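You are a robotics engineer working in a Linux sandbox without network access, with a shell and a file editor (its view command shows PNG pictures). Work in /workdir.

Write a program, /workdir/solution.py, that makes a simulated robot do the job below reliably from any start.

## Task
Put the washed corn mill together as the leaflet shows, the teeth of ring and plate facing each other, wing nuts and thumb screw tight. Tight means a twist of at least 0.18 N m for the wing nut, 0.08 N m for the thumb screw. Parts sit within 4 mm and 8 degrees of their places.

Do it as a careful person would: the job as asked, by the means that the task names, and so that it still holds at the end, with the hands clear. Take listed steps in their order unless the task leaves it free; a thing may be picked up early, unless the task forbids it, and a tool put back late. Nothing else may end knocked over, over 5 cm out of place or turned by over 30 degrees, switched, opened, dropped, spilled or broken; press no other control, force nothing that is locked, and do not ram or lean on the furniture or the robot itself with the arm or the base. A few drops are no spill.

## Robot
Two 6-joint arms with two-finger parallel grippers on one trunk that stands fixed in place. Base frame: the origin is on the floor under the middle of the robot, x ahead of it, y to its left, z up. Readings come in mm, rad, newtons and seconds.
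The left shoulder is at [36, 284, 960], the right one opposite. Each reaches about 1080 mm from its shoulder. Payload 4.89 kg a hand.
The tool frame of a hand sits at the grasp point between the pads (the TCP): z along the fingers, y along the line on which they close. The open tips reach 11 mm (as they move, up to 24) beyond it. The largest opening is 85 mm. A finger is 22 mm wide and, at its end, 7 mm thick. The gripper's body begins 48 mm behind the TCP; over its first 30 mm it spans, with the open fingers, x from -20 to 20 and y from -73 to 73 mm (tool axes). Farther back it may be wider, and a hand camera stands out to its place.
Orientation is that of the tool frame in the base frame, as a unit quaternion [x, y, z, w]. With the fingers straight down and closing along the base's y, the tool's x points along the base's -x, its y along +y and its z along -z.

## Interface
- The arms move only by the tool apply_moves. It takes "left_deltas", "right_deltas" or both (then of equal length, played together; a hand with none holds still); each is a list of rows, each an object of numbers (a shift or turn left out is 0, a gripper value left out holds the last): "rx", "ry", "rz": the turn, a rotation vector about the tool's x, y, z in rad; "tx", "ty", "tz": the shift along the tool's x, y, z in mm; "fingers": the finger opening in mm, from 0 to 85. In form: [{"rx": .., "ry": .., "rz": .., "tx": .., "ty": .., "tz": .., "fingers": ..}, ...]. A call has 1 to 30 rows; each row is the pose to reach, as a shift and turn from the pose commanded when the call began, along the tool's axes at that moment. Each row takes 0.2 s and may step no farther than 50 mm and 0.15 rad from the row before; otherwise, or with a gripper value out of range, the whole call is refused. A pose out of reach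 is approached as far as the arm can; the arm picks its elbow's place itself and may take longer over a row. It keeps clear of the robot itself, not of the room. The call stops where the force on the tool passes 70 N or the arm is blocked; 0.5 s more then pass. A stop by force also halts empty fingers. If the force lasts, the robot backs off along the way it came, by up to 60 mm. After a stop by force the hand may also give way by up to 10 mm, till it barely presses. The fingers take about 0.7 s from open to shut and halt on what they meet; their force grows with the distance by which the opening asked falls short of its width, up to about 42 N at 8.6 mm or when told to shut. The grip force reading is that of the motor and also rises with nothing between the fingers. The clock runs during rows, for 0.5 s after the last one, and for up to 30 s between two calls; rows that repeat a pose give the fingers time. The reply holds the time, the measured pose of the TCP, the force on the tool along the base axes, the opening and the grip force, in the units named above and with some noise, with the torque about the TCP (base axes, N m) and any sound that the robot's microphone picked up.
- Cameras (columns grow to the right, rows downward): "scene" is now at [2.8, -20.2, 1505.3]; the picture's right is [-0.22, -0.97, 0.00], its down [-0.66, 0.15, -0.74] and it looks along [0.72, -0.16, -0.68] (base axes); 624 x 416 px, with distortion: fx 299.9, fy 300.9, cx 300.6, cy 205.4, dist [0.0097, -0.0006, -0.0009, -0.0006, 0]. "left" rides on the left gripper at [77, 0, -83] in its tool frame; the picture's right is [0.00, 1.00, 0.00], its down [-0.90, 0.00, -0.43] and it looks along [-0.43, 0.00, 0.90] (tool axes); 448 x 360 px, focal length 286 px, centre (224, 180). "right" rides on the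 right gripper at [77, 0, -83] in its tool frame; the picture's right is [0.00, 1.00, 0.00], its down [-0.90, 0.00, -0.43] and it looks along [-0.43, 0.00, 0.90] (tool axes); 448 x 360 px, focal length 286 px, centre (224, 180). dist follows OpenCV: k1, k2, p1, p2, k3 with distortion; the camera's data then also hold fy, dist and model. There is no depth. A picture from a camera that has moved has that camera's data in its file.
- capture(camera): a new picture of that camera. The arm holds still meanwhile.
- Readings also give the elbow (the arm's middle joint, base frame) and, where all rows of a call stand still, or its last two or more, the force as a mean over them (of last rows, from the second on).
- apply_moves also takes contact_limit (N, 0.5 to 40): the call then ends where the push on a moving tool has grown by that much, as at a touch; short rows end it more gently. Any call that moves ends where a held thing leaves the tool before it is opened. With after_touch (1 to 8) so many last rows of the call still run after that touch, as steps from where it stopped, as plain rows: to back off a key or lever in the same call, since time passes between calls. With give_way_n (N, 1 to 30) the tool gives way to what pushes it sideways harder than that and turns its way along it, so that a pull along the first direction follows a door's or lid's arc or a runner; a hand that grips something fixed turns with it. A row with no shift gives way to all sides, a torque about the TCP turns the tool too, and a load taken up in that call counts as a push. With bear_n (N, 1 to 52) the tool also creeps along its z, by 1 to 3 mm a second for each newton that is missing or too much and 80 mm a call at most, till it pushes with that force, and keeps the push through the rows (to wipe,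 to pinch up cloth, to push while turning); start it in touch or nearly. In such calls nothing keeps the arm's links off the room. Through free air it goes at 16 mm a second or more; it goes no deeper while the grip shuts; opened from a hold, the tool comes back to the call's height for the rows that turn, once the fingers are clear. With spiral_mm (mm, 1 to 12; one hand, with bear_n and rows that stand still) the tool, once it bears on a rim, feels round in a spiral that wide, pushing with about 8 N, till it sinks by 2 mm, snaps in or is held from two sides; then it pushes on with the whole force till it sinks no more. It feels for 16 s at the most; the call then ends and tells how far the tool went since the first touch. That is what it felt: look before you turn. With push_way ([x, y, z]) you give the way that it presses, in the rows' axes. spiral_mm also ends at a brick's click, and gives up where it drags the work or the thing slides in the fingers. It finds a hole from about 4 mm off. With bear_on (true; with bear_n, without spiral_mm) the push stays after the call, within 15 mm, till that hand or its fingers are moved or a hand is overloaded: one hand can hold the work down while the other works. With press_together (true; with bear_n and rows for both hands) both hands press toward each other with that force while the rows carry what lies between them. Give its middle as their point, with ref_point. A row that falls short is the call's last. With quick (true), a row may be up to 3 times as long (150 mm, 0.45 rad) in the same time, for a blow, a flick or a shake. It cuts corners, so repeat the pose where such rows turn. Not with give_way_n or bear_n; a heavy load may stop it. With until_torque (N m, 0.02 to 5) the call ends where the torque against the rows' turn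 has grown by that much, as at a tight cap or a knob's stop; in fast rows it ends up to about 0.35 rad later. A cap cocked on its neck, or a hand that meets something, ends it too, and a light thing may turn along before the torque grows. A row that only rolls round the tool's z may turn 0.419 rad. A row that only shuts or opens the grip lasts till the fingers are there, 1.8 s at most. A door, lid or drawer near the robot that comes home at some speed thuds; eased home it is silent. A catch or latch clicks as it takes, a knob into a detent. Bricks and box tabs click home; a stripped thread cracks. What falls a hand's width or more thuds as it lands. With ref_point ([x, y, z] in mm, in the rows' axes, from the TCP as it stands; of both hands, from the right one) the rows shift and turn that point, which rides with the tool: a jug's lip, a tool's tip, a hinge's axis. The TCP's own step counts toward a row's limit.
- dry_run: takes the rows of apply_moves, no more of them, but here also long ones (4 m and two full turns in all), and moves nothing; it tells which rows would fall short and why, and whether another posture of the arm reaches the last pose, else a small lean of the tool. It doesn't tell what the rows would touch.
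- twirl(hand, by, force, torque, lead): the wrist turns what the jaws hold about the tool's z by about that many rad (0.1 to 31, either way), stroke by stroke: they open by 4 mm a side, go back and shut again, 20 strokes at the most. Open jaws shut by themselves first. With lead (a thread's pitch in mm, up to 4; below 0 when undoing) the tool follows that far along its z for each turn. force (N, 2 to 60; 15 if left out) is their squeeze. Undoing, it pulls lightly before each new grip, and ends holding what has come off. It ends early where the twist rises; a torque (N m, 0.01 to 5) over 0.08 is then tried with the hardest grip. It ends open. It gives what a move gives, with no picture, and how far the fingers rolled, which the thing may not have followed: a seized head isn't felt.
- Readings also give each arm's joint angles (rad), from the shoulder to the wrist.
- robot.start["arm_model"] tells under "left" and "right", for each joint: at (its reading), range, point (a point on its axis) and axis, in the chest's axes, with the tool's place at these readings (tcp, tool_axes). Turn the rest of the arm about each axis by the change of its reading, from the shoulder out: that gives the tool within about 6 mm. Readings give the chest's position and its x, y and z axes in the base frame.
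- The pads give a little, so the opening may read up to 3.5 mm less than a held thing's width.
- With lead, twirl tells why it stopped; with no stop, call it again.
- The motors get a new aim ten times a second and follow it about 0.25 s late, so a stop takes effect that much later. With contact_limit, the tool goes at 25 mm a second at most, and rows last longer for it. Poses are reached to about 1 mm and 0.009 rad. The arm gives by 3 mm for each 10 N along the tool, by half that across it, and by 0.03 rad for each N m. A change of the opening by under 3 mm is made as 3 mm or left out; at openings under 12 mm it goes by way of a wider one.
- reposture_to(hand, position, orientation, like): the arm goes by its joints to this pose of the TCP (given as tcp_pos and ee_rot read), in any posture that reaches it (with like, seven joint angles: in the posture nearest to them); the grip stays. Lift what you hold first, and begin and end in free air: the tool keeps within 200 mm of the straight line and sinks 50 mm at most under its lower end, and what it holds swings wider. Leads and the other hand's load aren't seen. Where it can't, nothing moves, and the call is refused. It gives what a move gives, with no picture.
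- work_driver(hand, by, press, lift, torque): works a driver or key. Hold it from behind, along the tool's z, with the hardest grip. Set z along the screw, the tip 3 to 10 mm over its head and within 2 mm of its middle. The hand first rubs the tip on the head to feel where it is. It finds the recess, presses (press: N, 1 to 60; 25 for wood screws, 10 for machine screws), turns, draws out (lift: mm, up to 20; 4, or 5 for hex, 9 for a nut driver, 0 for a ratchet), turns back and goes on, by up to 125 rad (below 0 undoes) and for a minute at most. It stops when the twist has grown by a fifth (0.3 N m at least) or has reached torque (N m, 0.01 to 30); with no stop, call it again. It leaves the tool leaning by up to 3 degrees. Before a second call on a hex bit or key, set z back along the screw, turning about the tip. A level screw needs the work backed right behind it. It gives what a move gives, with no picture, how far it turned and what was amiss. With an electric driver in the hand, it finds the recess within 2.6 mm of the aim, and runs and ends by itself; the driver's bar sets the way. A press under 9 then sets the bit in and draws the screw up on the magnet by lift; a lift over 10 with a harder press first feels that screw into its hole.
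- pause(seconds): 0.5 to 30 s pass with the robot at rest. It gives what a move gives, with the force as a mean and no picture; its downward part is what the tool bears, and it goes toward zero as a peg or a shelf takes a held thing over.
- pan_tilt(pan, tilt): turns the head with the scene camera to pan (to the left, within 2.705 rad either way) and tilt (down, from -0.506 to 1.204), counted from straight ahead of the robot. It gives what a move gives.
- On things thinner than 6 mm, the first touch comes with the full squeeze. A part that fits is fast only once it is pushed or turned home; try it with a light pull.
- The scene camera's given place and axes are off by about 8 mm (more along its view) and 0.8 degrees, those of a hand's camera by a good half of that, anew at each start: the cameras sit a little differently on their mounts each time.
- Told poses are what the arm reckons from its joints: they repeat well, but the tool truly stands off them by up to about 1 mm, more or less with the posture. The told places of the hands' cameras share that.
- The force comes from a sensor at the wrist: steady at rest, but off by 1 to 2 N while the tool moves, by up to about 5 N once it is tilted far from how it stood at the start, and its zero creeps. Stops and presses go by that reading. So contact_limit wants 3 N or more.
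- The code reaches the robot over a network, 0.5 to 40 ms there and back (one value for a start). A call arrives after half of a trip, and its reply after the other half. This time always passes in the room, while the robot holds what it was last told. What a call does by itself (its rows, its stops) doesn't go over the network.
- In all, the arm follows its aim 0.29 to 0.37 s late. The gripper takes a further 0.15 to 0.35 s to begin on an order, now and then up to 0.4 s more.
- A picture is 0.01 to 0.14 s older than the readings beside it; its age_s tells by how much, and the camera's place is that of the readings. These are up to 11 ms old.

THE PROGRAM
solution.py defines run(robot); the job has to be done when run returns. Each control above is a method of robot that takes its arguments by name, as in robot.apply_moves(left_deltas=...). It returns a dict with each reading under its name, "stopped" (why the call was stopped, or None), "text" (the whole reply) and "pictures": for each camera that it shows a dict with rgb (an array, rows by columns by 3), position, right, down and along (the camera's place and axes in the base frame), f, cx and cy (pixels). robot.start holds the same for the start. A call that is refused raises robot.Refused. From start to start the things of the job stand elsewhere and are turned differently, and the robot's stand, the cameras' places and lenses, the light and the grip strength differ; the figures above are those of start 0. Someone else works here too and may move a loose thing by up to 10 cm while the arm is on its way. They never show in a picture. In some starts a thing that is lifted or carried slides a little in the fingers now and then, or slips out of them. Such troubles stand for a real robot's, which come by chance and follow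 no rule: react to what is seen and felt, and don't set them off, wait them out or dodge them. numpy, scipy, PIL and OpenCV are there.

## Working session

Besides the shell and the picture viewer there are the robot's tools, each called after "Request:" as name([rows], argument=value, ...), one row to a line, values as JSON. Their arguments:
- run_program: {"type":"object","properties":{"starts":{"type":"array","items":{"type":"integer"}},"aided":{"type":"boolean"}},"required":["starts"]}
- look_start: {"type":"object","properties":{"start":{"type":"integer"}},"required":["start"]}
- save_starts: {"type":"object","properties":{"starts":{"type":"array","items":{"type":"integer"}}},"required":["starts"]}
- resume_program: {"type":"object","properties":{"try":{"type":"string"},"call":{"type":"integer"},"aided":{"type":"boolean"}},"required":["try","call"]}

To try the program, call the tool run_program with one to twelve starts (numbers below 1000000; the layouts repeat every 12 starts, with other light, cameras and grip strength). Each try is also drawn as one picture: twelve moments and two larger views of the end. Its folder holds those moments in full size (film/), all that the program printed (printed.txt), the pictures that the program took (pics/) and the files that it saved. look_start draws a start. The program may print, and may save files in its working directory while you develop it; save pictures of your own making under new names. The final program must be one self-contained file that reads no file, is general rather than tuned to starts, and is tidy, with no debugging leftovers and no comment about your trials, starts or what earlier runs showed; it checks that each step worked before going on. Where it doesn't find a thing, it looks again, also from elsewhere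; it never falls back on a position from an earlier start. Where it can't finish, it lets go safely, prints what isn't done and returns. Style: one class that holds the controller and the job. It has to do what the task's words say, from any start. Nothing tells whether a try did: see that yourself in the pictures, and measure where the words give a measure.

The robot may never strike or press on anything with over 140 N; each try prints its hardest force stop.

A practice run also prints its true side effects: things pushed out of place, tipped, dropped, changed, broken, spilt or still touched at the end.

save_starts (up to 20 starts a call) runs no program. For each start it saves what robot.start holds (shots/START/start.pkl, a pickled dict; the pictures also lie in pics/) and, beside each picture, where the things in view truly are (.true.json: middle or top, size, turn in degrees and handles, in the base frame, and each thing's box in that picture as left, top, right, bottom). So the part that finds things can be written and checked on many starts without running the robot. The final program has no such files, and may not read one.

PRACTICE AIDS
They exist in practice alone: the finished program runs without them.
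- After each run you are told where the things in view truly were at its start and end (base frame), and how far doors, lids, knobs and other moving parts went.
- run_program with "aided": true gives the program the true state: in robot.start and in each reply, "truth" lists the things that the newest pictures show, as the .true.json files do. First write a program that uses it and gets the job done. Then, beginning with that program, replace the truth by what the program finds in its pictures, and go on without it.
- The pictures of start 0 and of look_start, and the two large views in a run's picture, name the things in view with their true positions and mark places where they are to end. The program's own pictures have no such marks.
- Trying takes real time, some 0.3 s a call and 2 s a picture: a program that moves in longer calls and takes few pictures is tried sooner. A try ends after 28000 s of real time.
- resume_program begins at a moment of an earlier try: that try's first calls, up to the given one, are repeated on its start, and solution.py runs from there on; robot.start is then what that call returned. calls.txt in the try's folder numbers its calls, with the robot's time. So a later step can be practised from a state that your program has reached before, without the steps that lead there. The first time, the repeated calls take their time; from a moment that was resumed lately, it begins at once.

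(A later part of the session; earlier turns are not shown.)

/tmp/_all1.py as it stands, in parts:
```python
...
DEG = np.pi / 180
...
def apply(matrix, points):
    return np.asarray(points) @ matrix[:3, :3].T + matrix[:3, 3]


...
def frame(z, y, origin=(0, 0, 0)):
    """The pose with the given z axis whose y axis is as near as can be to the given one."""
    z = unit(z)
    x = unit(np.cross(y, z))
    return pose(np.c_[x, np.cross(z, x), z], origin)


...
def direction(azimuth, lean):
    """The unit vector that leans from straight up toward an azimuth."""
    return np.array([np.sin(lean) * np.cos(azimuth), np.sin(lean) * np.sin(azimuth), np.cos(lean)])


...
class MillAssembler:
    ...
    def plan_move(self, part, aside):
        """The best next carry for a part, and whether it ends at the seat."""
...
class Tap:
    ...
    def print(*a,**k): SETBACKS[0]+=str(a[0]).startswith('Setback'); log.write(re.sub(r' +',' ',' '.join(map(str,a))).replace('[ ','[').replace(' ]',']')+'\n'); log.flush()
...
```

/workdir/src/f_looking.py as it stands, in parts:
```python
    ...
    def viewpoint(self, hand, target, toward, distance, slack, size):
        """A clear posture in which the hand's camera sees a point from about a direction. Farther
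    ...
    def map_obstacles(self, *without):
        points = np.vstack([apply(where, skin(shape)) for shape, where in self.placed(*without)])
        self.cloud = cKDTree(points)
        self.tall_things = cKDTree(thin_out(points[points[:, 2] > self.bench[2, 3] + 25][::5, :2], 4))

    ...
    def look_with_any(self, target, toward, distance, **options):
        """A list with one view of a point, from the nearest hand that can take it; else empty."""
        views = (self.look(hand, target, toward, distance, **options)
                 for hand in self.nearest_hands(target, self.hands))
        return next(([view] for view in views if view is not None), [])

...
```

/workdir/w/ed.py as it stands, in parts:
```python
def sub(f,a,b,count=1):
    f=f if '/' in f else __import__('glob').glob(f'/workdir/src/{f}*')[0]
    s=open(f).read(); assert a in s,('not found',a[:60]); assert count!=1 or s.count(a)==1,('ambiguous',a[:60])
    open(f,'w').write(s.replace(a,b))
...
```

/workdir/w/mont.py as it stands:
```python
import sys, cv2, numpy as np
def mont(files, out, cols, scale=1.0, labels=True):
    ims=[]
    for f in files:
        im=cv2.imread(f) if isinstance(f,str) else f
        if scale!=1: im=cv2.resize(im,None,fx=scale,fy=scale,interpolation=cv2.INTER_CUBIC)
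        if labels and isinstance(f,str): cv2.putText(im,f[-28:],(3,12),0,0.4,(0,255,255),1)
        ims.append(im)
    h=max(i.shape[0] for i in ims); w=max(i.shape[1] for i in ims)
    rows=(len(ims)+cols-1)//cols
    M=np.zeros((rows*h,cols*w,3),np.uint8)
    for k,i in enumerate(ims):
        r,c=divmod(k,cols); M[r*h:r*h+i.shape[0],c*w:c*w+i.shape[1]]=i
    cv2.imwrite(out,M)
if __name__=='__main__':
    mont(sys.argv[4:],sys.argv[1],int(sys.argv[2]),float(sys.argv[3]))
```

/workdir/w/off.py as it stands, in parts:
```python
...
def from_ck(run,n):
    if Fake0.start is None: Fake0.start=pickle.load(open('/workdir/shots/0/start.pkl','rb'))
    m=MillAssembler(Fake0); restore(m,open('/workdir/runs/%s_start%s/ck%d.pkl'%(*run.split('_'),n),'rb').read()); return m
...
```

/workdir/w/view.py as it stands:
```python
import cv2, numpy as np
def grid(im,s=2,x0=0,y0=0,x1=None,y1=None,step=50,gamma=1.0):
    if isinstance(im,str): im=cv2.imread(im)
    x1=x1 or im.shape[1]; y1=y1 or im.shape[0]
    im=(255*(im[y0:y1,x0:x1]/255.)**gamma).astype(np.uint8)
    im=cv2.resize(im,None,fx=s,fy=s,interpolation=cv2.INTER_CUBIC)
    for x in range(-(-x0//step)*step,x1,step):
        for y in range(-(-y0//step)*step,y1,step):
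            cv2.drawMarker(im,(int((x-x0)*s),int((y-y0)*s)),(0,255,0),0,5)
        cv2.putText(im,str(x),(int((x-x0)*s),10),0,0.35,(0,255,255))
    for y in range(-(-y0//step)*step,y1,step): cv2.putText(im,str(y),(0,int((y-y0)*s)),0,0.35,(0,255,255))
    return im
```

```bash
cd /workdir; cat src/f_looking.py
```

```text
    # -------------------------------------------------------------------------------- looking

    def picture(self, hand):
        """A new view from a hand's camera."""
        data = self.robot.capture(camera=hand)["pictures"][hand]
        view = make_view(data)
        view.hand, view.opening = hand, self.opening(hand)
        view.tool = view.pose @ inverse(self.told_mount[hand])
        view.mount = self.mount[hand]
        view.pose = view.tool @ view.mount
        return view

    def viewpoint(self, hand, target, toward, distance, slack, size):
        """A clear posture in which the hand's camera sees a point from about a direction. Farther
        from the point than the size, nothing stands in the line of sight."""
        here, found = self.joints(hand), []
        for attempt in range(400):
            stray = self.random.normal(size=3) * slack * attempt / 800
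            line_of_sight = -unit(toward + stray)
            camera = frame(line_of_sight, unit(self.random.normal(size=3)),
                           target - distance * line_of_sight) @ turn(-0.1 * X)
            between = target - np.arange(size + 20, distance, 10)[:, None] * line_of_sight
            if np.any(self.cloud.query(between, distance_upper_bound=16)[0] < 16):
                continue
            for side in (1, -1):
                joints = joints_for(hand, camera @ inverse(CAMERA_MOUNT), side)
                if joints is not None:
                    cost = effort(here, joints) + 8 * angle_between(toward, -line_of_sight)
                    found.append((cost, joints))
        for _, joints in sorted(found, key=by_score)[:150]:
            if all(self.may_travel(hand, joints, opening, margin=TRAVEL_MARGIN + 5)
                   for opening in (OPEN, self.opening(hand))):
                return joints
        return None

    def look(self, hand, target, toward, distance, slack=0.35, size=999.0):
        """A picture of a point from about a direction, or None if the hand cannot get there."""
        joints = self.viewpoint(hand, target, toward, distance, slack, size)
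        if joints is None:
            return None
        self.fold_away(other(hand))
        if not self.travel(hand, joints):
            return None
        if self.opening(hand) < OPEN - 5:
            self.set_fingers(hand, OPEN)
        return self.picture(hand)

    def nearest_hands(self, point, hands):
        return sorted(hands, key=lambda hand: norm(apply(MIRROR[hand], ARM_BASE) - point))

    def fold_away(self, hand):
        """Takes an arm out of the way, so that the other one has the table to itself."""
        for each in self.hands:
            self.get_clear(each)
        if effort(self.joints(hand), FOLDED) > 0.2 and not self.travel(hand, FOLDED):
            raise Setback(f"the {hand} arm cannot get out of the way")

    def placed(self, *without):
        """The solids on the bench with their poses."""
        return [(MILL, self.bench), (STANDS, self.bench)] + [
            (part.kind.shape, part.pose) for part in self.parts
            if part.pose is not None and all(part is not gone for gone in without)]

    def map_obstacles(self, *without):
        points = np.vstack([apply(where, skin(shape)) for shape, where in self.placed(*without)])
        self.cloud = cKDTree(points)
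        self.tall_things = cKDTree(thin_out(points[points[:, 2] > self.bench[2, 3] + 25][::5, :2], 4))

    def find_mill(self):
        """Finds the bench with the head camera and confirms it with a hand camera."""
        for hand in HANDS:
            self.travel(hand, FOLDED)
            self.set_fingers(hand, OPEN)
        pan = self.state["head pan, tilt"][0]
        for glance in (0, 0.5, -0.5, 1.0, -1.0):
            self.state = self.robot.pan_tilt(pan=pan + glance, tilt=0.7)
            scene = make_view(self.robot.capture(camera="scene")["pictures"]["scene"])
            score, bench = find_bench(scene)
            if score < 0.25:
                continue
            self.bench, self.room = bench, room_boxes(find_leaflet([scene], bench))
            self.map_obstacles()
            target = apply(self.bench, (-110, 0, 0))
            hand = self.nearest_hands(target, HANDS)[0]
            view = self.look(hand, target, self.bench[:3, :3] @ direction(2.6, 0.3), 430)
            if view is not None:
                score, bench = find_bench(view)
                if score > 0.25:
                    self.bench = bench
                    self.map_obstacles()
                    return view
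            self.travel(hand, FOLDED)
        raise Setback("the mill is nowhere to be seen")

    def calibrate(self, views, spreads):
        """Fits the bench and the mounts of the hand cameras to pictures of the mill."""
        def mount(x, hand):
            return self.told_mount[hand] @ small_move(x[6 + 6 * HANDS.index(hand):][:6])

        def place(x, view):
            return inverse(view.tool @ mount(x, view.hand)) @ level @ small_move(x[:6])

        level = pose(spin(2, turn_of(self.bench)[2]), (*self.bench[:2, 3], TABLE_TOP))
        start = np.concatenate([six_of(inverse(level) @ self.bench)] + [
            six_of(inverse(self.told_mount[hand]) @ self.mount[hand]) for hand in HANDS])
        sightings = [(view, shape, partial(place, view=view), ())
                     for view in views for shape in (MILL, STANDS)]
        x = fit_edges(sightings, [10, 10, 1, 1e-4, 1e-4, 0.02] + [3, 3, 6, 0.01, 0.01, 0.01] * 2,
                      spreads, start)
        self.bench = level @ small_move(x[:6])
        self.mount = {hand: mount(x, hand) for hand in HANDS}
        for view in views:
            view.mount = self.mount[view.hand]
            view.pose = view.tool @ view.mount

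    def study_mill(self, hand, views):
        """Looks at the mill from all round to calibrate a hand's camera; adds to the views."""
        target, side = apply(self.bench, (0, -20, 120)), 1 if hand == "left" else -1
        for azimuth, lean in ((30, 15), (65, 55), (5, 62), (-50, 50)):
            toward = self.bench[:3, :3] @ direction(np.pi - side * azimuth * DEG, lean * DEG)
            view = self.look(hand, target, toward, 250)
            if view is not None:
                views.append(view)
        own = [view for view in views if view.hand == hand]
        if len(own) >= 3:
            self.calibrate(views, (8, 6, 4, 3, 2, 1.5, 1, 0.7, 0.7))
            self.map_obstacles()
            print(hand, np.array([support(MILL, self.bench, [v]) for v in own]), six_of(self.bench), six_of(inverse(self.told_mount[hand]) @ self.mount[hand]) * [1, 1, 1, 57, 57, 57])  #DBG
            if hand not in self.hands and support(MILL, self.bench, own) > 0.3:
                self.hands.append(hand)

    def scan(self, targets, toward=Z):
        """Pictures from above of points of the bench, each by the nearest hand."""
        views = []
        for hand in sorted(self.hands, key=lambda hand: -effort(self.joints(hand), FOLDED)):
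            views += [self.look(hand, target, toward, 310, slack=0.6)
                      for target in apply(self.bench, targets)
                      if self.nearest_hands(target, self.hands)[0] == hand]
        return [view for view in views if view is not None]

    def measure_leaflet(self, where, views):
        """Fits the leaflet's pose closely, so that the fingers can get at a part that lies at its foot.
        It is taken as a little steeper than it is, which leaves more room at its top."""
        blockers = self.placed()[:2]
        where = fit_pose(LEAFLET, where, views, (8, 8, 3, 1e-3, 0.03, 0.04), (8, 5, 3, 2, 1.2, 0.8), blockers,
                         pivot=where @ turn(-LEAFLET_LEAN * Y))
        print("leaflet", round(support(LEAFLET, where, views, blockers), 2), six_of(inverse(self.bench) @ where))  #DBG
        if support(LEAFLET, where, views, blockers) > 0.48:
            self.room = room_boxes(inverse(self.bench) @ where @ turn(-0.03 * Y), doubt=3.0)

    def get_bearings(self):
        """Finds the mill, calibrates the hand cameras on it and looks over the table for the parts."""
        views = [self.find_mill()]
        for hand in self.nearest_hands(self.bench[:3, 3], HANDS):
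            self.study_mill(hand, views)
        if not self.hands:
            raise Setback("no hand camera shows the mill clearly")
        leaflet = find_leaflet(views, self.bench)
        self.room = room_boxes(leaflet)
        views += self.scan(SCAN_POINTS)
        self.measure_leaflet(self.bench @ leaflet, views)
        self.find_in(views)

    def sort_out(self, views, without=None):
        """Prepares views for a search by masking what is known."""
        for view in views:
            read_paints(view, self.bench, self.room)
            mask_known(view, self.placed(without)[2:])

    def candidates(self, kind, views):
        """Likenesses and poses of what may be a part, from the usual ways to lie to the odd ones."""
        if kind.name in STANDS_HOLD:
            where = self.bench @ STANDS_HOLD[kind.name]
            yield recognise(kind, apply(where, kind.shape.middle), views, self.bench, self.placed()[:2], 0, [where])
        floor = apply(self.bench, grid_of(*WORK_AREA, [min(kind.shape.radius, 50) * 0.4]))
        spots = likely_spots(kind, views, floor, {"brass": 5, "steel": 4}.get(kind.paint, 3))
        found = sorted((recognise(kind, spot, views, self.bench, self.placed()[:1]) for spot in spots),
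                       key=by_score)
        while found and found[-1][0] > PLAINLY_LIKE:
            yield found.pop()
        aloft = apply(self.bench, grid_of(*ON_THE_MILL))
        held_up = np.isfinite(self.cloud.query(aloft, distance_upper_bound=kind.shape.radius)[0])
        found += [recognise_tumbled(kind, spot, views, self.bench, self.neighbours(None, spot))
                  for spot in spots[:3] + likely_spots(kind, views, aloft, 2 * (len(views) > 1), held_up)]
        yield from sorted(found, key=by_score, reverse=True)

    def find_in(self, views, least=LIKE_ENOUGH):
        """Looks in pictures for all parts whose place is not known."""
        self.sort_out(views)
        missing = [part for part in self.parts if part.pose is None and views]
        for part in sorted(missing, key=lambda part: SEARCH_ORDER.index(part.kind.name)):
            tried = []  #DBG
            for score, where in self.candidates(part.kind, views):
                tried.append(score)  #DBG
                if score > least:
                    middle = apply(where, part.kind.shape.middle)
                    score -= 0.08 * sum(norm(middle - spot) < 30 for spot in part.dead_ends[-4:])
                if score > least and self.better_match(part, score, where, views) is None:
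                    part.pose = where
                    for view in views:
                        view.free &= ~cover(view, bodies(part.kind.shape, where), 2)
                    break
            print("found", part.kind.name, np.array(tried), err(self, part.kind, part.pose))  #DBG

    def lookalikes(self, part):
        """The other small, loose parts with a part's paint."""
        return [rival for rival in self.parts if rival is not part and not rival.fitted
                and rival.kind.paint == part.kind.paint and rival.kind.shape.radius < 40]

    def better_match(self, part, score, where, views):
        """A part of another kind that is more like the thing that was taken for this one."""
        spot = apply(where, part.kind.shape.middle)
        rivals = {rival.kind.name: rival for rival in self.lookalikes(part) if rival.kind is not part.kind}
        for rival in rivals.values():
            if recognise(rival.kind, spot, views, self.bench, self.placed()[:1])[0] > score:
                print("  rather", rival.kind.name, "than", part.kind.name, round(score, 2))  #DBG
                return rival
        return None

    def look_with_any(self, target, toward, distance, **options):
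        """A list with one view of a point, from the nearest hand that can take it; else empty."""
        views = (self.look(hand, target, toward, distance, **options)
                 for hand in self.nearest_hands(target, self.hands))
        return next(([view] for view in views if view is not None), [])

    def search(self, part):
        """Scans the bench for a part, outward from where it was and round the mill, then again from
        other sides. A faint likeness counts only when a whole scan has shown nothing better. If all
        fails, the part's seat is the next place to look at."""
        near = 0 * Z if part.last_seen is None else apply(inverse(self.bench), part.last_seen) * (1, 1, 0)
        targets = [near] + sorted(SCAN_POINTS, key=lambda point: norm(point - near))
        for toward in (Z, direction(2.0, 0.6), direction(-2.0, 0.6)):
            views = []
            for first in range(0, len(targets), 2):
                views += self.scan(targets[first:first + 2], self.bench[:3, :3] @ toward)
                for azimuth, lean in ROUND_THE_MILL if first == 2 else ():
                    aside = self.bench[:3, :3] @ direction(azimuth * DEG, lean * DEG)
                    views += self.look_with_any(apply(self.bench, (0, -20, 60)) + 40 * aside, aside, 300, slack=0.8)
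                self.find_in(views, LIKE_ENOUGH if first + 2 >= len(targets) else PLAINLY_LIKE)
                if part.pose is not None:
                    return
        if part is self.undone()[0]:
            part.pose = self.seat_of(part)[0]
        raise Setback(f"the {part.kind.name} is nowhere to be seen")

    def close_views(self, part):
        """Two near pictures of a part from different sides."""
        kind, middle = part.kind, apply(part.pose, part.kind.shape.middle)
        upright = abs(part.pose[2, 2]) > 0.9
        axis = self.bench[:3, 0] if upright else part.pose[:3, 2]
        azimuth = np.arctan2(axis[1], axis[0]) + np.pi / 2 * (upright or not kind.teeth)
        views, steep = [], 0.7 if kind.teeth else 0.5
        for swerve, lean in [(0, steep), (180, steep)] + [(swerve, 1.05) for swerve in (90, 0, 45, 180, 270)]:
            views += self.look_with_any(middle, direction(azimuth + swerve * DEG, lean), 235,
                                        slack=1.2, size=kind.shape.radius)
            if len(views) == 2:
                break
        return views

    def neighbours(self, part, point, reach=90):
        """The solids near a point, with their poses, but for a part."""
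        return [(shape, where) for shape, where in self.placed(part)
                if norm(apply(where, shape.middle) - point) < shape.radius + reach]

    def loose_parts(self, but=None):
        return [part for part in self.parts if part is not but and not part.fitted and part.pose is not None]

    def seems_gone(self, part, views):
        """Whether pictures show the place of a part, but not the part."""
        shape = part.kind.shape
        blockers = self.neighbours(part, apply(part.pose, shape.middle), 150)
        if tally(shape, part.pose, views, blockers)[1] < 80:
            return False
        seen = fit_pose(shape, part.pose, views, (2, 2, 1, 0.01, 0.01, 0.03), (3, 2, 1.2, 0.8), blockers)
        print("  still", part.kind.name, len(views), round(support(shape, seen, views, blockers), 2)) if support(shape, seen, views, blockers) < 0.42 else 0  #DBG
        return support(shape, seen, views, blockers) < 0.9 * STILL_THERE

    def check_places(self, parts, views):
        """Makes sure that nobody has moved any of some parts. A doubt isn't raised twice in a row."""
        now = self.state["clock"]
        gone = [part for part in parts if now > part.doubted_at + 240 and self.seems_gone(part, views)]
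        for part in gone:
            part.doubted_at = now
            self.doubted.append(part)
        if gone:
            raise Mishap(f"the {gone[0].kind.name} seems to have been moved")

    def examine(self, part):
        """Measures a loose part's pose from close by, and searches for it if it is gone."""
        kind = part.kind
        for _ in range(4):
            if part.pose is None:
                self.map_obstacles()
                self.search(part)
            if self.is_near_seat(part):
                return
            spot = part.last_seen = apply(part.pose, kind.shape.middle)
            self.map_obstacles()
            views, blockers = self.close_views(part), self.neighbours(part, spot)
            self.sort_out(views, part)
            score, where = recognise(kind, spot, views, self.bench, blockers, 3, [part.pose])
            if where is not None:
                tumbled = recognise_tumbled(kind, spot, views, self.bench, blockers, [where])
                print("  tumbled", round(score, 2), round(tumbled[0], 2), round(difference(kind, where, tumbled[1])))  #DBG
                score, where = tumbled if tumbled[0] > 1.06 * score else (score, where)
            print("examined", kind.name, len(views), round(score, 2), err(self, kind, where))  #DBG
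            [show(view, [(kind.shape, where)]) for view in views if where is not None]  #DBG
            part.dead_ends.append(spot)
            part.pose = where if score > LIKE_ENOUGH else None
            if part.pose is not None and self.better_match(part, score, where, views):
                for mistaken in [part] + self.lookalikes(part):
                    mistaken.pose = None
            if part.pose is None:
                self.find_in(views, PLAINLY_LIKE)
            elif norm(apply(where, kind.shape.middle) - spot) < 25:
                grounded = set_on_floor(kind, where, self.bench)
                part.pose, part.dead_ends = grounded if abs(grounded - where)[2, 3] < 3 else where, []
                self.check_places(self.loose_parts(but=part), views)
                return
        raise Setback(f"the {kind.name} cannot be made out")

    def inspect(self, part):
        """Measures a part that is near its seat, and notes whether it sits there."""
        shape, (seat, out) = part.kind.shape, self.seat_of(part)
        self.map_obstacles()
        views = self.close_views(part)
        if not views:
            raise Setback(f"no camera gets a look at the {part.kind.name}")
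        blockers = self.neighbours(part, part.pose[:3, 3])
        for view in views:
            view.pose = inverse(self.drift(view, [(shape, part.pose)])) @ view.pose
        usual = support(MILL, self.bench, views, self.placed()[1:])
        for view in views:
            note_known(view, blockers)
        expected = tally(shape, part.pose, views, blockers)[1]

        def rate(where):
            sunk = max(-(where - seat)[:3, 3] @ out - 1.5, 0)
            return support(shape, where, views, blockers, 0.8 * expected) - 0.1 * sunk

        fits = [fit_pose(shape, start, views, [2] * 3 + [1.5 / shape.radius] * 3, (3, 2, 1.2, 0.8), blockers)
                for start in self.likely_poses(part)]
        shown, where = max(((rate(fit) - 0.04 * (fit is not fits[0]), fit) for fit in fits), key=by_score)
        first = shown  #DBG
        if part.fell:
            askew, there = settle(part.kind, [where], views, blockers, rate, 16)
            shown, where = max((shown, where), (askew - 0.08, there), key=by_score)
        print("  inspect", len(views), round(first, 2), round(shown, 2), "mill", round(usual, 2), (where - seat)[:3, 3] @ self.bench[:3, :3], turn_of(where @ inverse(nearest_alike(part, seat, where))) / DEG, err(self, part.kind, where))  #DBG
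        for view in views:  #DBG
            show(view, [(shape, where)], blockers)  #DBG
        off = (where - seat)[:3, 3]
        tilt = norm(turn_of(where @ inverse(nearest_alike(part, seat, where))))
        part.pose = where if shown > (0.66 if part.fell else 0.6) * usual else None
        part.fitted = (part.pose is not None and norm(off - (off @ out) * out) < 3.5 and tilt < 8 * DEG
                       and off @ out < (2.2 if part.tight else part.guided - 1))

    def is_covered(self, part):
        """Whether a fitted part bears the one that belongs on it, and so cannot have left its seat."""
        return part.fitted and any(top.on is part and top.pose is not None
                                   and apart(top.pose, self.seat_of(top)[0]) < top.kind.shape.radius
                                   for top in self.parts)

    def locate(self, part):
        """Finds out where a part is, be it in its seat or loose."""
        if self.is_covered(part):
            return
        if self.is_near_seat(part):
            self.inspect(part)
        if not self.is_near_seat(part):
            self.examine(part)

    def likely_poses(self, part):
        """Where a part may be that was left near its seat."""
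        seat, out = self.seat_of(part)
        seated = nearest_alike(part, seat, part.pose)
        poses = [part.pose] + [shift(along * out) @ seated for along in (0, 4, 8)]
        if part.kind.name == "ring":
            poses += [shift(along * out - RING_DROP * Z) @ seated for along in (8, 13, 19, 25, 31, 37)]
        angles = np.arange(6 if part.thread else 1) * 30 * DEG
        return [where @ turn(angle * Z) for where in poses for angle in angles]
```

```bash
cd /workdir
cat w/build.py w/final.py w/chk.py w/t12.py w/t4.py; grep -n "ROUND_THE_MILL\|SCAN_POINTS\|WORK_AREA\|PATIENCE" src/*.py; sed -n 1,60p w/off.py
```

```text
import sys,glob
# build.py driver [run call]
s=''.join(open(f).read() for f in sorted(glob.glob('/workdir/src/*.py')))+open('/workdir/w/dev.py').read()
if len(sys.argv)>2:
    d=glob.glob(f'/workdir/runs/{sys.argv[2]}*')[0]; s+='CK=%r\nCKN=%s\n'%(open(f'{d}/ck{sys.argv[3]}.pkl','rb').read(),sys.argv[3])
open('/workdir/solution.py','w').write(s+open(f'/workdir/w/{sys.argv[1]}.py').read())
import glob
s=''.join(l for f in sorted(glob.glob('/workdir/src/*.py')) for l in open(f) if not l.rstrip().endswith('#DBG'))
open('/workdir/solution.py','w').write(s+'\n\ndef run(robot):\n    MillAssembler(robot).assemble()\n')
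import re,sys,dis,builtins,types
sys.path.insert(0,'/workdir'); import solution as S
s=open('/workdir/solution.py').read()
have=set(dir(S.MillAssembler))|set(re.findall(r'self\.(\w+)(?:, \S+)? = ',s))
bad=set(re.findall(r'self\.(\w+)',s))-have
def walk(c):
    for i in dis.get_instructions(c):
        if i.opname=='LOAD_GLOBAL' and not hasattr(S,i.argval) and not hasattr(builtins,i.argval): bad.add(i.argval)
    for k in c.co_consts:
        if isinstance(k,types.CodeType): walk(k)
walk(compile(s,'s','exec'))
unused=[n for n in re.findall(r'def (\w+)',s)+re.findall(r'^([A-Z_]+) =',s,re.M) if len(re.findall(r'\b'+n+r'\b',s))<2 and n!='run' and not n.startswith('__')]
print('undefined',bad,'unused',unused)

# practice only: go on from a resumed final run in which the first DONE parts are fitted
DONE=8
def run(robot):
    st=dict(robot.pause(seconds=0.5)); st['pictures']={h:robot.capture(camera=h)['pictures'][h] for h in HANDS}; st.setdefault('head pan, tilt',[-0.2,0.7])
    class R:
        start=st
        def __getattr__(s,n): return getattr(robot,n)
    m=begin(R()); MOST[0]=12; find_in=m.find_in
    def first(views,*a):
        m.find_in=find_in
        for p in m.parts[:DONE]: p.pose=m.seat_of(p)[0]; p.fitted=p.tight=True
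        find_in(views,*a)
    m.find_in=first
    for h in HANDS: m.follow(h,[shift(120*Z*(m.tool(h)[2,3]<1000))@m.tool(h)])
    m.assemble(); dump(m,m.robot)

def run(robot):
    m=begin(robot); MOST[0]=12
    if CK is not None: m.get_bearings=lambda:None
    try: m.assemble()
    except Exception: print(traceback.format_exc())
    dump(m,m.robot)
src/b_models.py:17:WORK_AREA = np.arange(-290, 280, 3), np.arange(-540, 530, 3)
src/b_models.py:19:SCAN_POINTS = np.array([(-180, -90, 0), (-180, -270, 0), (-180, -450, 0), (50, -430, 0), (50, -220, 0),
src/b_models.py:21:ROUND_THE_MILL = (95, 55), (150, 50), (205, 50), (265, 55)
src/c_arm.py:204:PATIENCE = 36  # so many steps are spent on one part at the most
src/f_looking.py:161:        views += self.scan(SCAN_POINTS)
src/f_looking.py:176:        floor = apply(self.bench, grid_of(*WORK_AREA, [min(kind.shape.radius, 50) * 0.4]))
src/f_looking.py:232:        targets = [near] + sorted(SCAN_POINTS, key=lambda point: norm(point - near))
src/f_looking.py:237:                for azimuth, lean in ROUND_THE_MILL if first == 2 else ():
src/j_job.py:105:            if part.steps > PATIENCE:
import sys, glob, json, pickle, os, time
sys.path.insert(0,'/workdir/w')
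src=''.join(open(f).read() for f in sorted(glob.glob('/workdir/src/*.py')))+open('/workdir/w/dev.py').read()
open(f'/tmp/_all{os.getpid()%4}.py','w').write(src)
exec(compile(src,f'/tmp/_all{os.getpid()%4}.py','exec'))
from mont import mont
from view import grid
def load_run(d):
    d=glob.glob(f'/workdir/runs/{d}*')[0]
    log=pickle.load(open(d+'/log.pkl','rb'))
    F=[f for f in sorted(glob.glob(d+'/pics/*.png'),key=lambda f:int(os.path.basename(f).split('_')[0])) if '/000_' not in f]
    F=F[len(F)-len(log):]
    V=[]; cal=pickle.load(open(d+'/cal.pkl','rb')) if os.path.exists(d+'/cal.pkl') else {}
    TM=cal.get('told',{h:CAMERA_MOUNT for h in HANDS}); MM=cal.get('mount',TM)
    for e,f in zip(log,F):
        bgr=cv2.imread(f); v=make_view(dict(e['data'],rgb=bgr[...,::-1])); v.bgr=bgr; v.tag=e['tag']; v.e=e; v.file=f; v.n=e['n']
        if e['cam']!='scene':
            v.hand=e['cam']; v.opening=e['state'][v.hand+'_gripper_width']; v.tool=v.pose@inverse(TM[v.hand])
            v.mount=MM[v.hand]; v.bench=cal.get('bench'); v.pose=v.tool@v.mount
        V.append(v)
    return V

def draw(v,items,s=3,crop=None,size=None,blockers=(),gamma=1):
    """items: (shape, pose in base)"""
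    ms=[outline(v,sh,inverse(v.pose)@T,blockers,most=900) for sh,T in items]
    px=np.vstack([m.pixels for m in ms])
    H,W=v.bgr.shape[:2]
    if crop is None:
        if len(ms[0].pixels)==0: return np.zeros((10,10,3),np.uint8)
        lo=np.maximum(ms[0].pixels.min(0)-12,0).astype(int); hi=np.minimum(ms[0].pixels.max(0)+12,(W,H)).astype(int)
    else: lo=np.array(crop[:2]);hi=np.array(crop[2:])
    if size: s=min(size[0]/(hi[0]-lo[0]),size[1]/(hi[1]-lo[1]))
    im=cv2.resize((255*(v.bgr[lo[1]:hi[1],lo[0]:hi[0]]/255.)**gamma).astype(np.uint8),None,fx=s,fy=s,interpolation=cv2.INTER_CUBIC)
    for p in (px-lo+0.5)*s-0.5: cv2.circle(im,tuple((p*16).astype(int)),12,(0,255,0),-1,cv2.LINE_AA,4)
    return im
def set_mount(V,M):
    for v in V:
        if v.hand in M: v.mount=M[v.hand]; v.pose=v.tool@v.mount
def tune(build,P,pairs,steps=(1,0.5,0.25),keys=None,spread=0.8):
    """pairs: list of (view, pose in camera, blockers)"""
    def sc(P):
        sh=build(P); a=b=0
        for v,T,bl in pairs:
            m=outline(v,sh,T,bl,most=5000); a+=edge_support(v,m,spread)@m.lengths; b+=m.lengths.sum()
        return a/b
    best=sc(P)
    for st in steps:
        for k in keys or P:
            for sg in(1,-1):
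                ok=False
                for _ in range(4):
                    Q=dict(P); Q[k]+=sg*st; s=sc(Q)
                    if s>best: best=s; P=Q; ok=True
                    else: break
                if ok: break
    return P,best
def ortho(v,T,plane_axis,val,ur,vr,s=4):
    # resample picture on a plane of frame T
    u=np.arange(ur[0],ur[1],1/s); w=np.arange(vr[1],vr[0],-1/s)
    U,Wv=np.meshgrid(u,w); pts=np.insert(np.stack([U,Wv],-1),plane_axis,val,axis=-1)
```

```bash
cd /workdir; cat w/ed.py; sed -n 60,200p w/off.py | grep -n "def " ; ls runs/043_start140/ck*.pkl | tr '\n' ' ' | sed 's#runs/043_start140/##g'; grep -n "def from_ck" -A22 w/off.py
```

```text
def sub(f,a,b,count=1):
    f=f if '/' in f else __import__('glob').glob(f'/workdir/src/{f}*')[0]
    s=open(f).read(); assert a in s,('not found',a[:60]); assert count!=1 or s.count(a)==1,('ambiguous',a[:60])
    open(f,'w').write(s.replace(a,b))
def cut(f,a,b,new=''):
    """replace from the start of a up to the start of b"""
    f=f if '/' in f else __import__('glob').glob(f'/workdir/src/{f}*')[0]
    s=open(f).read(); i=s.index(a); j=s.index(b,i+1) if b else len(s)
    open(f,'w').write(s[:i]+new+s[j:]); return s[i:j]
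10:def bundle(build,P,groups,spreads=(2,1.5,1,0.7,0.7),keys=None,pd=2.0,mounts=False,verbose=True):
44:def cal_run(r):
46:def face_on(v,p,half,s,up=Z,gamma=0.8):
49:def truth_of(v,name,near=None):
52:def bench_of(s):
55:def all_truth(V):
66:def from_ck(run,n):
70:def views_of(run,a,b):
81:def drops_of(pat):
87:def crop_at(v,p,r,size=210):
90:def jpg_views(run):
ck1023.pkl ck1028.pkl ck104.pkl ck1050.pkl ck1057.pkl ck1070.pkl ck1076.pkl ck1105.pkl ck111.pkl ck1111.pkl ck1131.pkl ck1136.pkl ck115.pkl ck1189.pkl ck1210.pkl ck1217.pkl ck1241.pkl ck1245.pkl ck1267.pkl ck1290.pkl ck1295.pkl ck130.pkl ck134.pkl ck1396.pkl ck1513.pkl ck161.pkl ck1611.pkl ck168.pkl ck1742.pkl ck1759.pkl ck1782.pkl ck184.pkl ck189.pkl ck193.pkl ck211.pkl ck228.pkl ck233.pkl ck258.pkl ck263.pkl ck285.pkl ck316.pkl ck324.pkl ck328.pkl ck348.pkl ck362.pkl ck366.pkl ck371.pkl ck384.pkl ck389.pkl ck402.pkl ck413.pkl ck425.pkl ck44.pkl ck441.pkl ck453.pkl ck460.pkl ck469.pkl ck500.pkl ck510.pkl ck528.pkl ck532.pkl ck553.pkl ck65.pkl ck665.pkl ck688.pkl ck709.pkl ck716.pkl ck728.pkl ck733.pkl ck765.pkl ck770.pkl ck794.pkl ck822.pkl ck829.pkl ck903.pkl ck908.pkl ck941.pkl ck948.pkl 125:def from_ck(run,n):
126-    if Fake0.start is None: Fake0.start=pickle.load(open('/workdir/shots/0/start.pkl','rb'))
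127-    m=MillAssembler(Fake0); restore(m,open('/workdir/runs/%s_start%s/ck%d.pkl'%(*run.split('_'),n),'rb').read()); return m
128-_RUNS={}
129-def views_of(run,a,b):
130-    d='/workdir/runs/%s_start%s'%tuple(run.split('_'))
131-    if d not in _RUNS:
132-        log=pickle.load(open(d+'/log.pkl','rb')); F=[f for f in sorted(glob.glob(d+'/pics/*.png'),key=lambda f:int(os.path.basename(f).split('_')[0])) if '/000_' not in f]
133-        _RUNS[d]=log,F[len(F)-len(log):],pickle.load(open(d+'/cal.pkl','rb'))
134-    log,F,cal=_RUNS[d]; V=[]
135-    for e,f in zip(log,F):
136-        if a<e['n']<=b and e['cam']!='scene':
137-            bgr=cv2.imread(f); v=make_view(dict(e['data'],rgb=bgr[...,::-1])); v.bgr=bgr; v.tag=e['tag']; v.e=e; v.n=e['n']
138-            v.hand=e['cam']; v.opening=e['state'][v.hand+'_gripper_width']; v.tool=v.pose@inverse(cal['told'][v.hand]); v.mount=cal['mount'][v.hand]; v.pose=v.tool@v.mount; V.append(v)
139-    return V
140-def drops_of(pat):
141-    import re; out=[]
142-    for d in sorted(glob.glob(f'/workdir/runs/{pat}*')):
143-        for n,name,at,ck in re.findall(r'LANDED drop(\d+) ([a-z ]+) \(array\(\[([^]]*)\].*\n== checkpoint (\d+)',open(d+'/log.txt').read()):
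144-            out.append(SimpleNamespace(run=os.path.basename(d).replace('start',''),n=int(n),name=name,at=np.array(eval('['+at+']')),ck=int(ck)))
145-    return out
146-def crop_at(v,p,r,size=210):
147-    s=v.matrix[0,0]/norm(v.pose[:3,3]-p); c=project(v,p); h=max(r*s*1.5,30); k=size/(2*h)
```

```bash
cd /workdir; cp -r src w/src_043; python - <<'E'
import sys; sys.path.insert(0,'w')
from ed import *
sub('f_','''        """Two near pictures of a part from different sides."""''','''        """Two pictures of a part from different sides: from near by, or else from farther off."""''')
sub('f_','''        for swerve, lean in [(0, steep), (180, steep)] + [(swerve, 1.05) for swerve in (90, 0, 45, 180, 270)]:
            views += self.look_with_any(middle, direction(azimuth + swerve * DEG, lean), 235,
                                        slack=1.2, size=kind.shape.radius)
''','''        sides = ([(azimuth + swerve * DEG, steep, 235) for swerve in (0, 180)]
                 + [(azimuth + swerve * DEG, 1.05, 235) for swerve in (90, 0, 45, 180, 270)]
                 + [(np.arctan2(middle[1], middle[0]) + swerve * DEG, 0.95, 340) for swerve in (115, 245, 150, 210)])
        for side, lean, distance in sides:
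            views += self.look_with_any(middle, direction(side, lean), distance, slack=1.2, size=kind.shape.radius)
''')
E
cat > w/k5.py <<'E'
exec(open('/workdir/w/off.py').read())
m=from_ck('043_140',510)
p=[p for p in m.parts if p.kind.name=='collar'][0]
print(m.bench[:3,3])
for at in [(142,-15,10),(100,-60,10),(180,40,10),(216,65,10),(120,-100,10)]:
    where=m.bench@frame(X,Z,np.array(at,float))
    p.pose=where; m.map_obstacles()
    middle=apply(where,p.kind.shape.middle)
    out=[]
    for sw,d in [(s,235) for s in (90,135,180,225,270)]+[(s,340) for s in (115,245,150,210)]:
        for h in m.hands:
            j=m.viewpoint(h,middle,direction(sw*DEG,0.95),d,1.2,p.kind.shape.radius)
            if j is not None: out.append((sw,d,h[0]))
    m.map_obstacles(p); t=time.time()
    plan,ts=m.plan_move(p,False)
    print(at,out,plan is not None,ts,round(time.time()-t))
E
OMP_NUM_THREADS=1 python w/k5.py
```

```text
[879.99 -31.13 740.29]
(142, -15, 10) [(115, 340, 'r'), (115, 340, 'l'), (245, 340, 'r'), (150, 340, 'r'), (150, 340, 'l'), (210, 340, 'r'), (210, 340, 'l')] False False 1
(100, -60, 10) [(115, 340, 'r'), (115, 340, 'l'), (245, 340, 'r'), (245, 340, 'l'), (150, 340, 'r'), (150, 340, 'l'), (210, 340, 'r'), (210, 340, 'l')] False False 1
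(180, 40, 10) [(115, 340, 'l'), (245, 340, 'r'), (150, 340, 'r'), (150, 340, 'l'), (210, 340, 'r'), (210, 340, 'l')] False False 0
(216, 65, 10) [(135, 235, 'l'), (115, 340, 'r'), (115, 340, 'l'), (245, 340, 'r'), (245, 340, 'l'), (150, 340, 'r'), (150, 340, 'l'), (210, 340, 'r'), (210, 340, 'l')] False False 0
(120, -100, 10) [(225, 235, 'r'), (270, 235, 'r'), (115, 340, 'r'), (115, 340, 'l'), (245, 340, 'r'), (245, 340, 'l'), (150, 340, 'r'), (150, 340, 'l'), (210, 340, 'r'), (210, 340, 'l')] False False 1
```

```bash
cd /workdir; cat src/h_handling.py
```

```text
    # ------------------------------------------------------------------------------- handling

    def check_hold(self):
        """Notices by the fingers' opening that a part has slipped. What is still caught between
        them is let go if it has next to no way to fall."""
        hold = self.hold
        if hold is None:
            return
        if self.state["stopped"]:
            self.state = self.robot.pause(seconds=0.8)
        part, opening = hold.part, self.opening(hold.hand)
        if opening > max(hold.opening - 4, hold.opening / 2):
            return
        part.pose = self.tool(hold.hand) @ hold.held
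        aloft = (part.pose - set_on_floor(part.kind, part.pose, self.bench))[2, 3] > 20
        if opening > 2 and aloft and not self.is_near_seat(part):
            hold.opening, hold.slid = opening, np.inf
            raise Mishap(f"the {part.kind.name} has turned in the fingers")
        self.hold, part.fell, part.last_seen = None, True, apply(part.pose, part.kind.shape.middle)
        seat = self.seat_of(part)[0] if part is self.undone()[0] else None
        if seat is not None and norm((part.pose - seat)[:2, 3]) < 70 + part.clear and (part.pose - seat)[2, 3] > -30:
            self.doubt_last_part()
            self.doubted.insert(0, part)
            part.pose = part.pose if self.is_near_seat(part) else seat
        else:
            part.pose = None if aloft else part.pose
        self.draw_back(hold)
        raise Mishap(f"the {part.kind.name} slipped out of the fingers")

    def doubt_last_part(self):
        self.doubted = [part for part in self.parts if part.fitted][-1:]

    def carry(self, hand, waypoints, step=20.0, contact_limit=14):
        """Moves the tool gently among the things, where it is not meant to touch any."""
        arrived = self.follow(hand, waypoints, step, contact_limit=contact_limit)
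        self.check_hold()
        if not arrived:
            raise Setback("the hand was held up")

    def go_to(self, hand, side, tool):
        """Takes a hand through free air to a pose."""
        self.fold_away(other(hand))
        arrived = self.travel(hand, joints_for(hand, tool, side))
        self.check_hold()
        if not arrived:
            raise Setback("the arm did not get through")

    def reach_in(self, hand, tool):
        """Takes an empty hand from free air to a pose among the things."""
        way = self.best_way_out(hand, 1, tool, self.opening(hand), 1.0)
        if way is None:
            raise Setback("the hand finds no way in")
        self.go_to(hand, 1, way[-1])
        self.carry(hand, [way[0], tool])

    def get_clear(self, hand):
        """Takes a hand that is among the things out into free air."""
        for _ in range(6):
            tool, opening, load = self.tool(hand), self.opening(hand), self.load(hand)
            if self.may_travel(hand, self.joints(hand), opening, load):
                return
            least = self.hand_clearance(tool, hand_boxes(opening, opening), 3.0) - 0.5
            way_out = partial(self.best_way_out, hand, self.side(hand), tool, opening, least)
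            way = way_out(load) or way_out(load, winding=True) or way_out()
            self.follow(hand, way or [self.eased(hand)], step=8, contact_limit=15)

    def eased(self, hand):
        """The tool pose, a short step away, that gains arm and hand the most room."""
        tool, boxes = self.tool(hand), hand_boxes(self.opening(hand), self.opening(hand))

        def room(there):
            joints = postures_for(hand, there, self.side(hand))[0]
            return (3 * min(self.arm_leeway(hand, *arm_chain(hand, joints)), 8) - strain(joints)
                    + self.hand_clearance(there, boxes, 20) + 0.3 * (there - tool)[:3, 3] @ (Z - tool[:3, 2]))

        return max((shift(12 * unit(way)) @ tool for way in itertools.product((-1, 0, 1), repeat=3)), key=room)

    def touch_down(self, hand):
        """Lets finger tips that are just above the table sink until they brush it."""
        tips = apply(self.tool(hand), corners_of(*hand_boxes(self.opening(hand), self.opening(hand))))
        height = (tips[:, 2] - floor_under(self.bench, tips)).min()
        if not self.follow(hand, [shift(-min(height + 3, 7) * Z) @ self.aim[hand]], step=0.6, contact_limit=3):
            self.follow(hand, [shift(1.5 * Z) @ self.aim[hand]])
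        print("  touch down", round(height, 1), self.force(hand))  #DBG

    def take(self, part, visit):
        """Picks a part up, after a last look from just above it."""
        hand, kind, width = visit.hand, part.kind, visit.grasp.grip.width
        self.map_obstacles()
        self.set_fingers(hand, width + ROOM_TO_OPEN)
        self.go_to(hand, visit.side, visit.empty[-1])
        self.check_places(self.loose_parts(), [self.picture(hand)])
        way = polyline([visit.tool] + visit.empty, 15)
        near = [tool for tool in way if apart(tool, visit.tool) < 40]
        self.carry(hand, way[len(near) - 1:][::-1])
        view = self.picture(hand)
        blockers = self.neighbours(part, visit.tool[:3, 3])
        doubt = (1.2, 1.2, 0.3, 0.003, 0.003, 0.5 / kind.shape.radius)
        seen = fit_pose(kind.shape, part.pose, [view], doubt, (4, 3, 2, 1.2, 0.8), blockers)
        shown = support(kind.shape, seen, [view], blockers)
        correction = seen @ inverse(part.pose)
        self.sort_out([view], part)  #DBG
        print("  pre-grasp", round(shown, 2), round(likeness(kind, seen, [view], blockers), 2), (seen - part.pose)[:3, 3], turn_of(correction) / DEG, err(self, kind, seen))  #DBG
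        show(view, [(kind.shape, seen)], blockers)  #DBG
        if shown < SHOWN_ENOUGH or difference(kind, seen, part.pose) > 6:
            raise Setback(f"the {kind.name} is no longer where it was")
        tool = correction @ visit.tool
        part.misses.append(visit)
        if not self.follow(hand, [correction @ there for there in near[-2::-1]] + [tool], 5, contact_limit=8):
            if apart(self.tool(hand), tool) > 2.5:
                raise Setback(f"the fingers did not get round the {kind.name}")
            self.follow(hand, [self.aim[hand] @ shift(-Z)])
        elif lies_low(kind, seen):
            self.touch_down(hand)
        print("  at grasp", six_of(inverse(tool) @ self.tool(hand)), self.force(hand))  #DBG
        self.set_fingers(hand, 0)
        print("  closed", width, self.opening(hand), self.state[hand + "_gripper_force"], self.force(hand))  #DBG
        least = np.clip(width - 4.5, 1.5, 8 if visit.grasp.grip.rough else OPEN)
        if not least < self.opening(hand) < width + 3.5:
            self.set_fingers(hand, width + ROOM_TO_OPEN)
            raise Setback(f"the fingers did not close well on the {kind.name}")
        self.hold = SimpleNamespace(part=part, hand=hand, held=inverse(self.tool(hand)) @ seen,
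                                    grasp=visit.grasp, opening=self.opening(hand), slid=0.0)
        part.fell = part.fitted = False
        self.map_obstacles(part)
        if not self.follow(hand, [correction @ visit.loaded[0]], step=5, contact_limit=20):
            self.check_hold()
            self.let_go(visit)
            raise Setback(f"the {kind.name} does not come free")
        part.misses = []
        self.carry(hand, visit.loaded[1:], step=12)
        print("  lifted", self.opening(hand), self.force(hand), self.torque(hand))  #DBG

    def look_in_hand(self):
        """Measures how the held part sits between the fingers. Gives the picture and its drift.

        One picture tells little about distance and tilt, so these are left as they are unless the
        part has plainly slid."""
        hold, shape = self.hold, self.hold.part.kind.shape
        view = self.picture(hold.hand)
        where, middle = view.tool @ hold.held, view.tool[:3, 3]
        drift = self.drift(view, [(shape, where)])
        blockers = [(thing, drift @ there) for thing, there in self.neighbours(hold.part, middle, 200)]
        note_known(view, blockers)
        expected = tally(shape, where, [view], blockers)[1]
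        if expected < 0.35 * tally(shape, where, [view])[1]:
            print("  in hand hidden")  #DBG
            return view, drift
        sight = frame(middle + 15 * view.tool[:3, 2] - view.pose[:3, 3], view.tool[:3, 1], middle)

        def fitted(start, doubt):
            there = fit_pose(shape, start, [view], doubt, (6, 4, 3, 2, 1.2, 0.8), blockers, sight)
            return support(shape, there, [view], blockers, 0.8 * expected), there

        as_before = support(shape, where, [view], blockers) + 0.03, where
        shown, where = max(as_before, fitted(where, (1.5, 1.0, 0.08, 0.02, 0.004, 0.02)), key=by_score)
        kept = shown  #DBG
        if shown < STILL_THERE:
            best = max((fitted(view.tool @ slid @ hold.held, (2, 1.0, 2, 0.03, 0.05, 0.03))
                        for slid in SLIDES), key=by_score)
            if best[0] > 1.6 * shown:
                shown, where = best
        held = inverse(view.tool) @ where
        print("  in hand", round(kept, 2), round(shown, 2), (held - hold.held)[:3, 3], turn_of(held @ inverse(hold.held)) / DEG, err(self, hold.part.kind, where))  #DBG
        show(view, [(shape, where)], blockers)  #DBG
        if shown < SHOWN_ENOUGH:
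            hold.slid = np.inf
        else:
            hold.slid += norm((held @ inverse(hold.held))[:3] @ (0, 0, 15, 1) - 15 * Z)
            hold.held = held
        return view, drift

    def drift(self, view, blockers):
        """The shift, across the line of sight, between where the mill is reckoned to be and where
        a near picture shows it."""
        fixed = [(MILL, self.bench)] + [(part.kind.shape, part.pose) for part in self.parts if part.fitted]

        def place(x, where):
            return shift(x) @ inverse(view.pose) @ where

        sightings = [(view, shape, partial(place, where=where),
                      blockers + [item for item in fixed if item[1] is not where]) for shape, where in fixed]
        return shift(view.pose[:3, :3] @ fit_edges(sightings, (0.6, 0.6, 0.03), (3, 2, 1.2, 0.8)))

    def line_up(self):
        """Looks at the held part before its seat. Gives the tool pose that puts it there."""
        (view, drift), hold = self.look_in_hand(), self.hold
        where = view.tool @ hold.held
        tool = nearest_alike(hold.part, drift @ self.seat_of(hold.part)[0], where) @ inverse(hold.held)
        clearance = self.hand_clearance(tool, hand_boxes(hold.opening, hold.opening + ROOM_TO_OPEN), 0)
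        print("  drift", drift[:3, 3], "clearance", round(clearance, 1))  #DBG
        if (hold.slid > (4.5 if hold.part.thread else 25) or clearance < -2.5
                or self.posture_at(hold.hand, self.side(hold.hand), tool) is None):
            raise Mishap(f"the {hold.part.kind.name} has slid too far in the fingers")
        return tool

    def push_home(self, tool):
        """Pushes the held part into its seat, feeling round for the way where it is held up."""
        hand, part = self.hold.hand, self.hold.part
        seat, out = self.seat_of(part)
        lead = seat[:3, 3] + ((apply(seat, part.kind.shape.corners) - seat[:3, 3]) @ out).min() * out
        home = (part.guided - part.thread.started / 2 if part.thread
                else min(0.72 * part.guided, 4.0) if out[2] > 0.9 else 1.8)
        across = frame(out, tool[:3, 1] + 0.1 * tool[:3, 0])[:3, :2]
        gap = part.guided + 1
        for number, offset in enumerate(PECKS):
            goal = shift(across @ offset) @ tool
            self.follow(hand, [shift((gap + 3) * out) @ goal], contact_limit=12)
            skew = (self.tool(hand) - goal)[:3, :3] @ apply(inverse(tool), lead)
            goal = shift((skew @ out) * out - skew) @ goal
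            self.follow(hand, [shift(depth * out) @ goal for depth in (gap + 2, home - (5 if part.thread else 9))],
                        step=1.0 if part.thread else 2.5, contact_limit=4 if part.thread else min(6 + 3 * number, 12))
            gap = (self.tool(hand) - goal)[:3, 3] @ out
            print("  pushed", offset, "gap", round(gap, 1), "skew", round(norm(skew), 1), (self.tool(hand) - goal)[:3, 3] - gap * out, self.force(hand))  #DBG
            self.check_hold()
            if gap < home:
                return
            self.follow(hand, [shift(3 * out) @ self.aim[hand]])
            if number % 8 == 0:
                tool = self.line_up()
        self.doubt_last_part()
        raise Setback(f"the {part.kind.name} does not go in")

    def put(self, visit):
        """Carries the held part to its seat, pushes it home and lets go of it."""
        hand, part = visit.hand, self.hold.part
        out = self.seat_of(part)[1]
        self.go_to(hand, visit.side, visit.loaded[-1])
        self.look_in_hand()
        self.carry(hand, visit.loaded[-2::-1])
        try:
            tool = self.line_up()
            if part.clear > part.guided + 15:
                self.carry(hand, [shift(gap * out) @ tool for gap in (part.clear, part.guided + 8)],
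                           step=5, contact_limit=8)
                tool = self.line_up()
            self.push_home(tool)
        except Setback:
            if self.hold is not None:
                back = (visit.loaded[0] - self.aim[hand])[:3, 3] @ out
                self.follow(hand, [shift(back * out) @ self.aim[hand]], step=5, contact_limit=25)
            raise
        self.let_go(visit)

    def let_go(self, visit):
        """Leaves the held part where it is."""
        hold, self.hold = self.hold, None
        hold.part.pose, hold.part.last_seen = self.tool(hold.hand) @ hold.held, visit.pose[:3, 3]
        self.draw_back(hold, [self.aim[hold.hand] @ inverse(visit.tool) @ visit.empty[0], *visit.empty])

    def draw_back(self, hold, planned=()):
        """Opens the fingers and draws them away from what they held."""
        hand, opening = hold.hand, max(hold.opening, hold.grasp.grip.width - 3) + ROOM_TO_OPEN
        self.set_fingers(hand, opening)
        tool = self.aim[hand]
        least = self.hand_clearance(tool, hand_boxes(opening, opening), 3.0) - 0.5
        way = self.best_way_out(hand, self.side(hand), tool, opening, least,
                                left=apply(hold.held, hold.part.kind.coarse))
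        self.map_obstacles()
        self.carry(hand, way or list(planned))

    def lay_down(self, visit):
        """Carries the held part to a place on the table and sets it down."""
        hand, kind = visit.hand, self.hold.part.kind
        self.go_to(hand, visit.side, visit.loaded[-1])
        self.carry(hand, visit.loaded[-2::-1])
        self.look_in_hand()
        tool = set_on_floor(kind, visit.tool @ self.hold.held, self.bench) @ inverse(self.hold.held)
        if self.follow(hand, [shift(4 * Z) @ tool], step=5, contact_limit=5):
            self.follow(hand, [shift(-3 * Z) @ tool], step=1, contact_limit=4)
        print("  laid", (self.tool(hand) - tool)[:3, 3], self.force(hand))  #DBG
        self.let_go(visit)

    def push_aside(self, part):
        """Pushes a part, with shut fingers, to where it is easier to get at."""
        self.map_obstacles(part)
        push = self.plan_push(part)
        self.map_obstacles()
        self.set_fingers(push.hand, 0)
        self.go_to(push.hand, push.side, push.way_in[0])
        self.carry(push.hand, push.way_in[1:], contact_limit=8)
        went = self.follow(push.hand, [push.end], step=4, contact_limit=10)
        part.pose = shift((self.tool(push.hand) - push.way_in[-1])[:3, 3]) @ part.pose
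        self.carry(push.hand, push.way_out if went else push.way_in[::-1])
```

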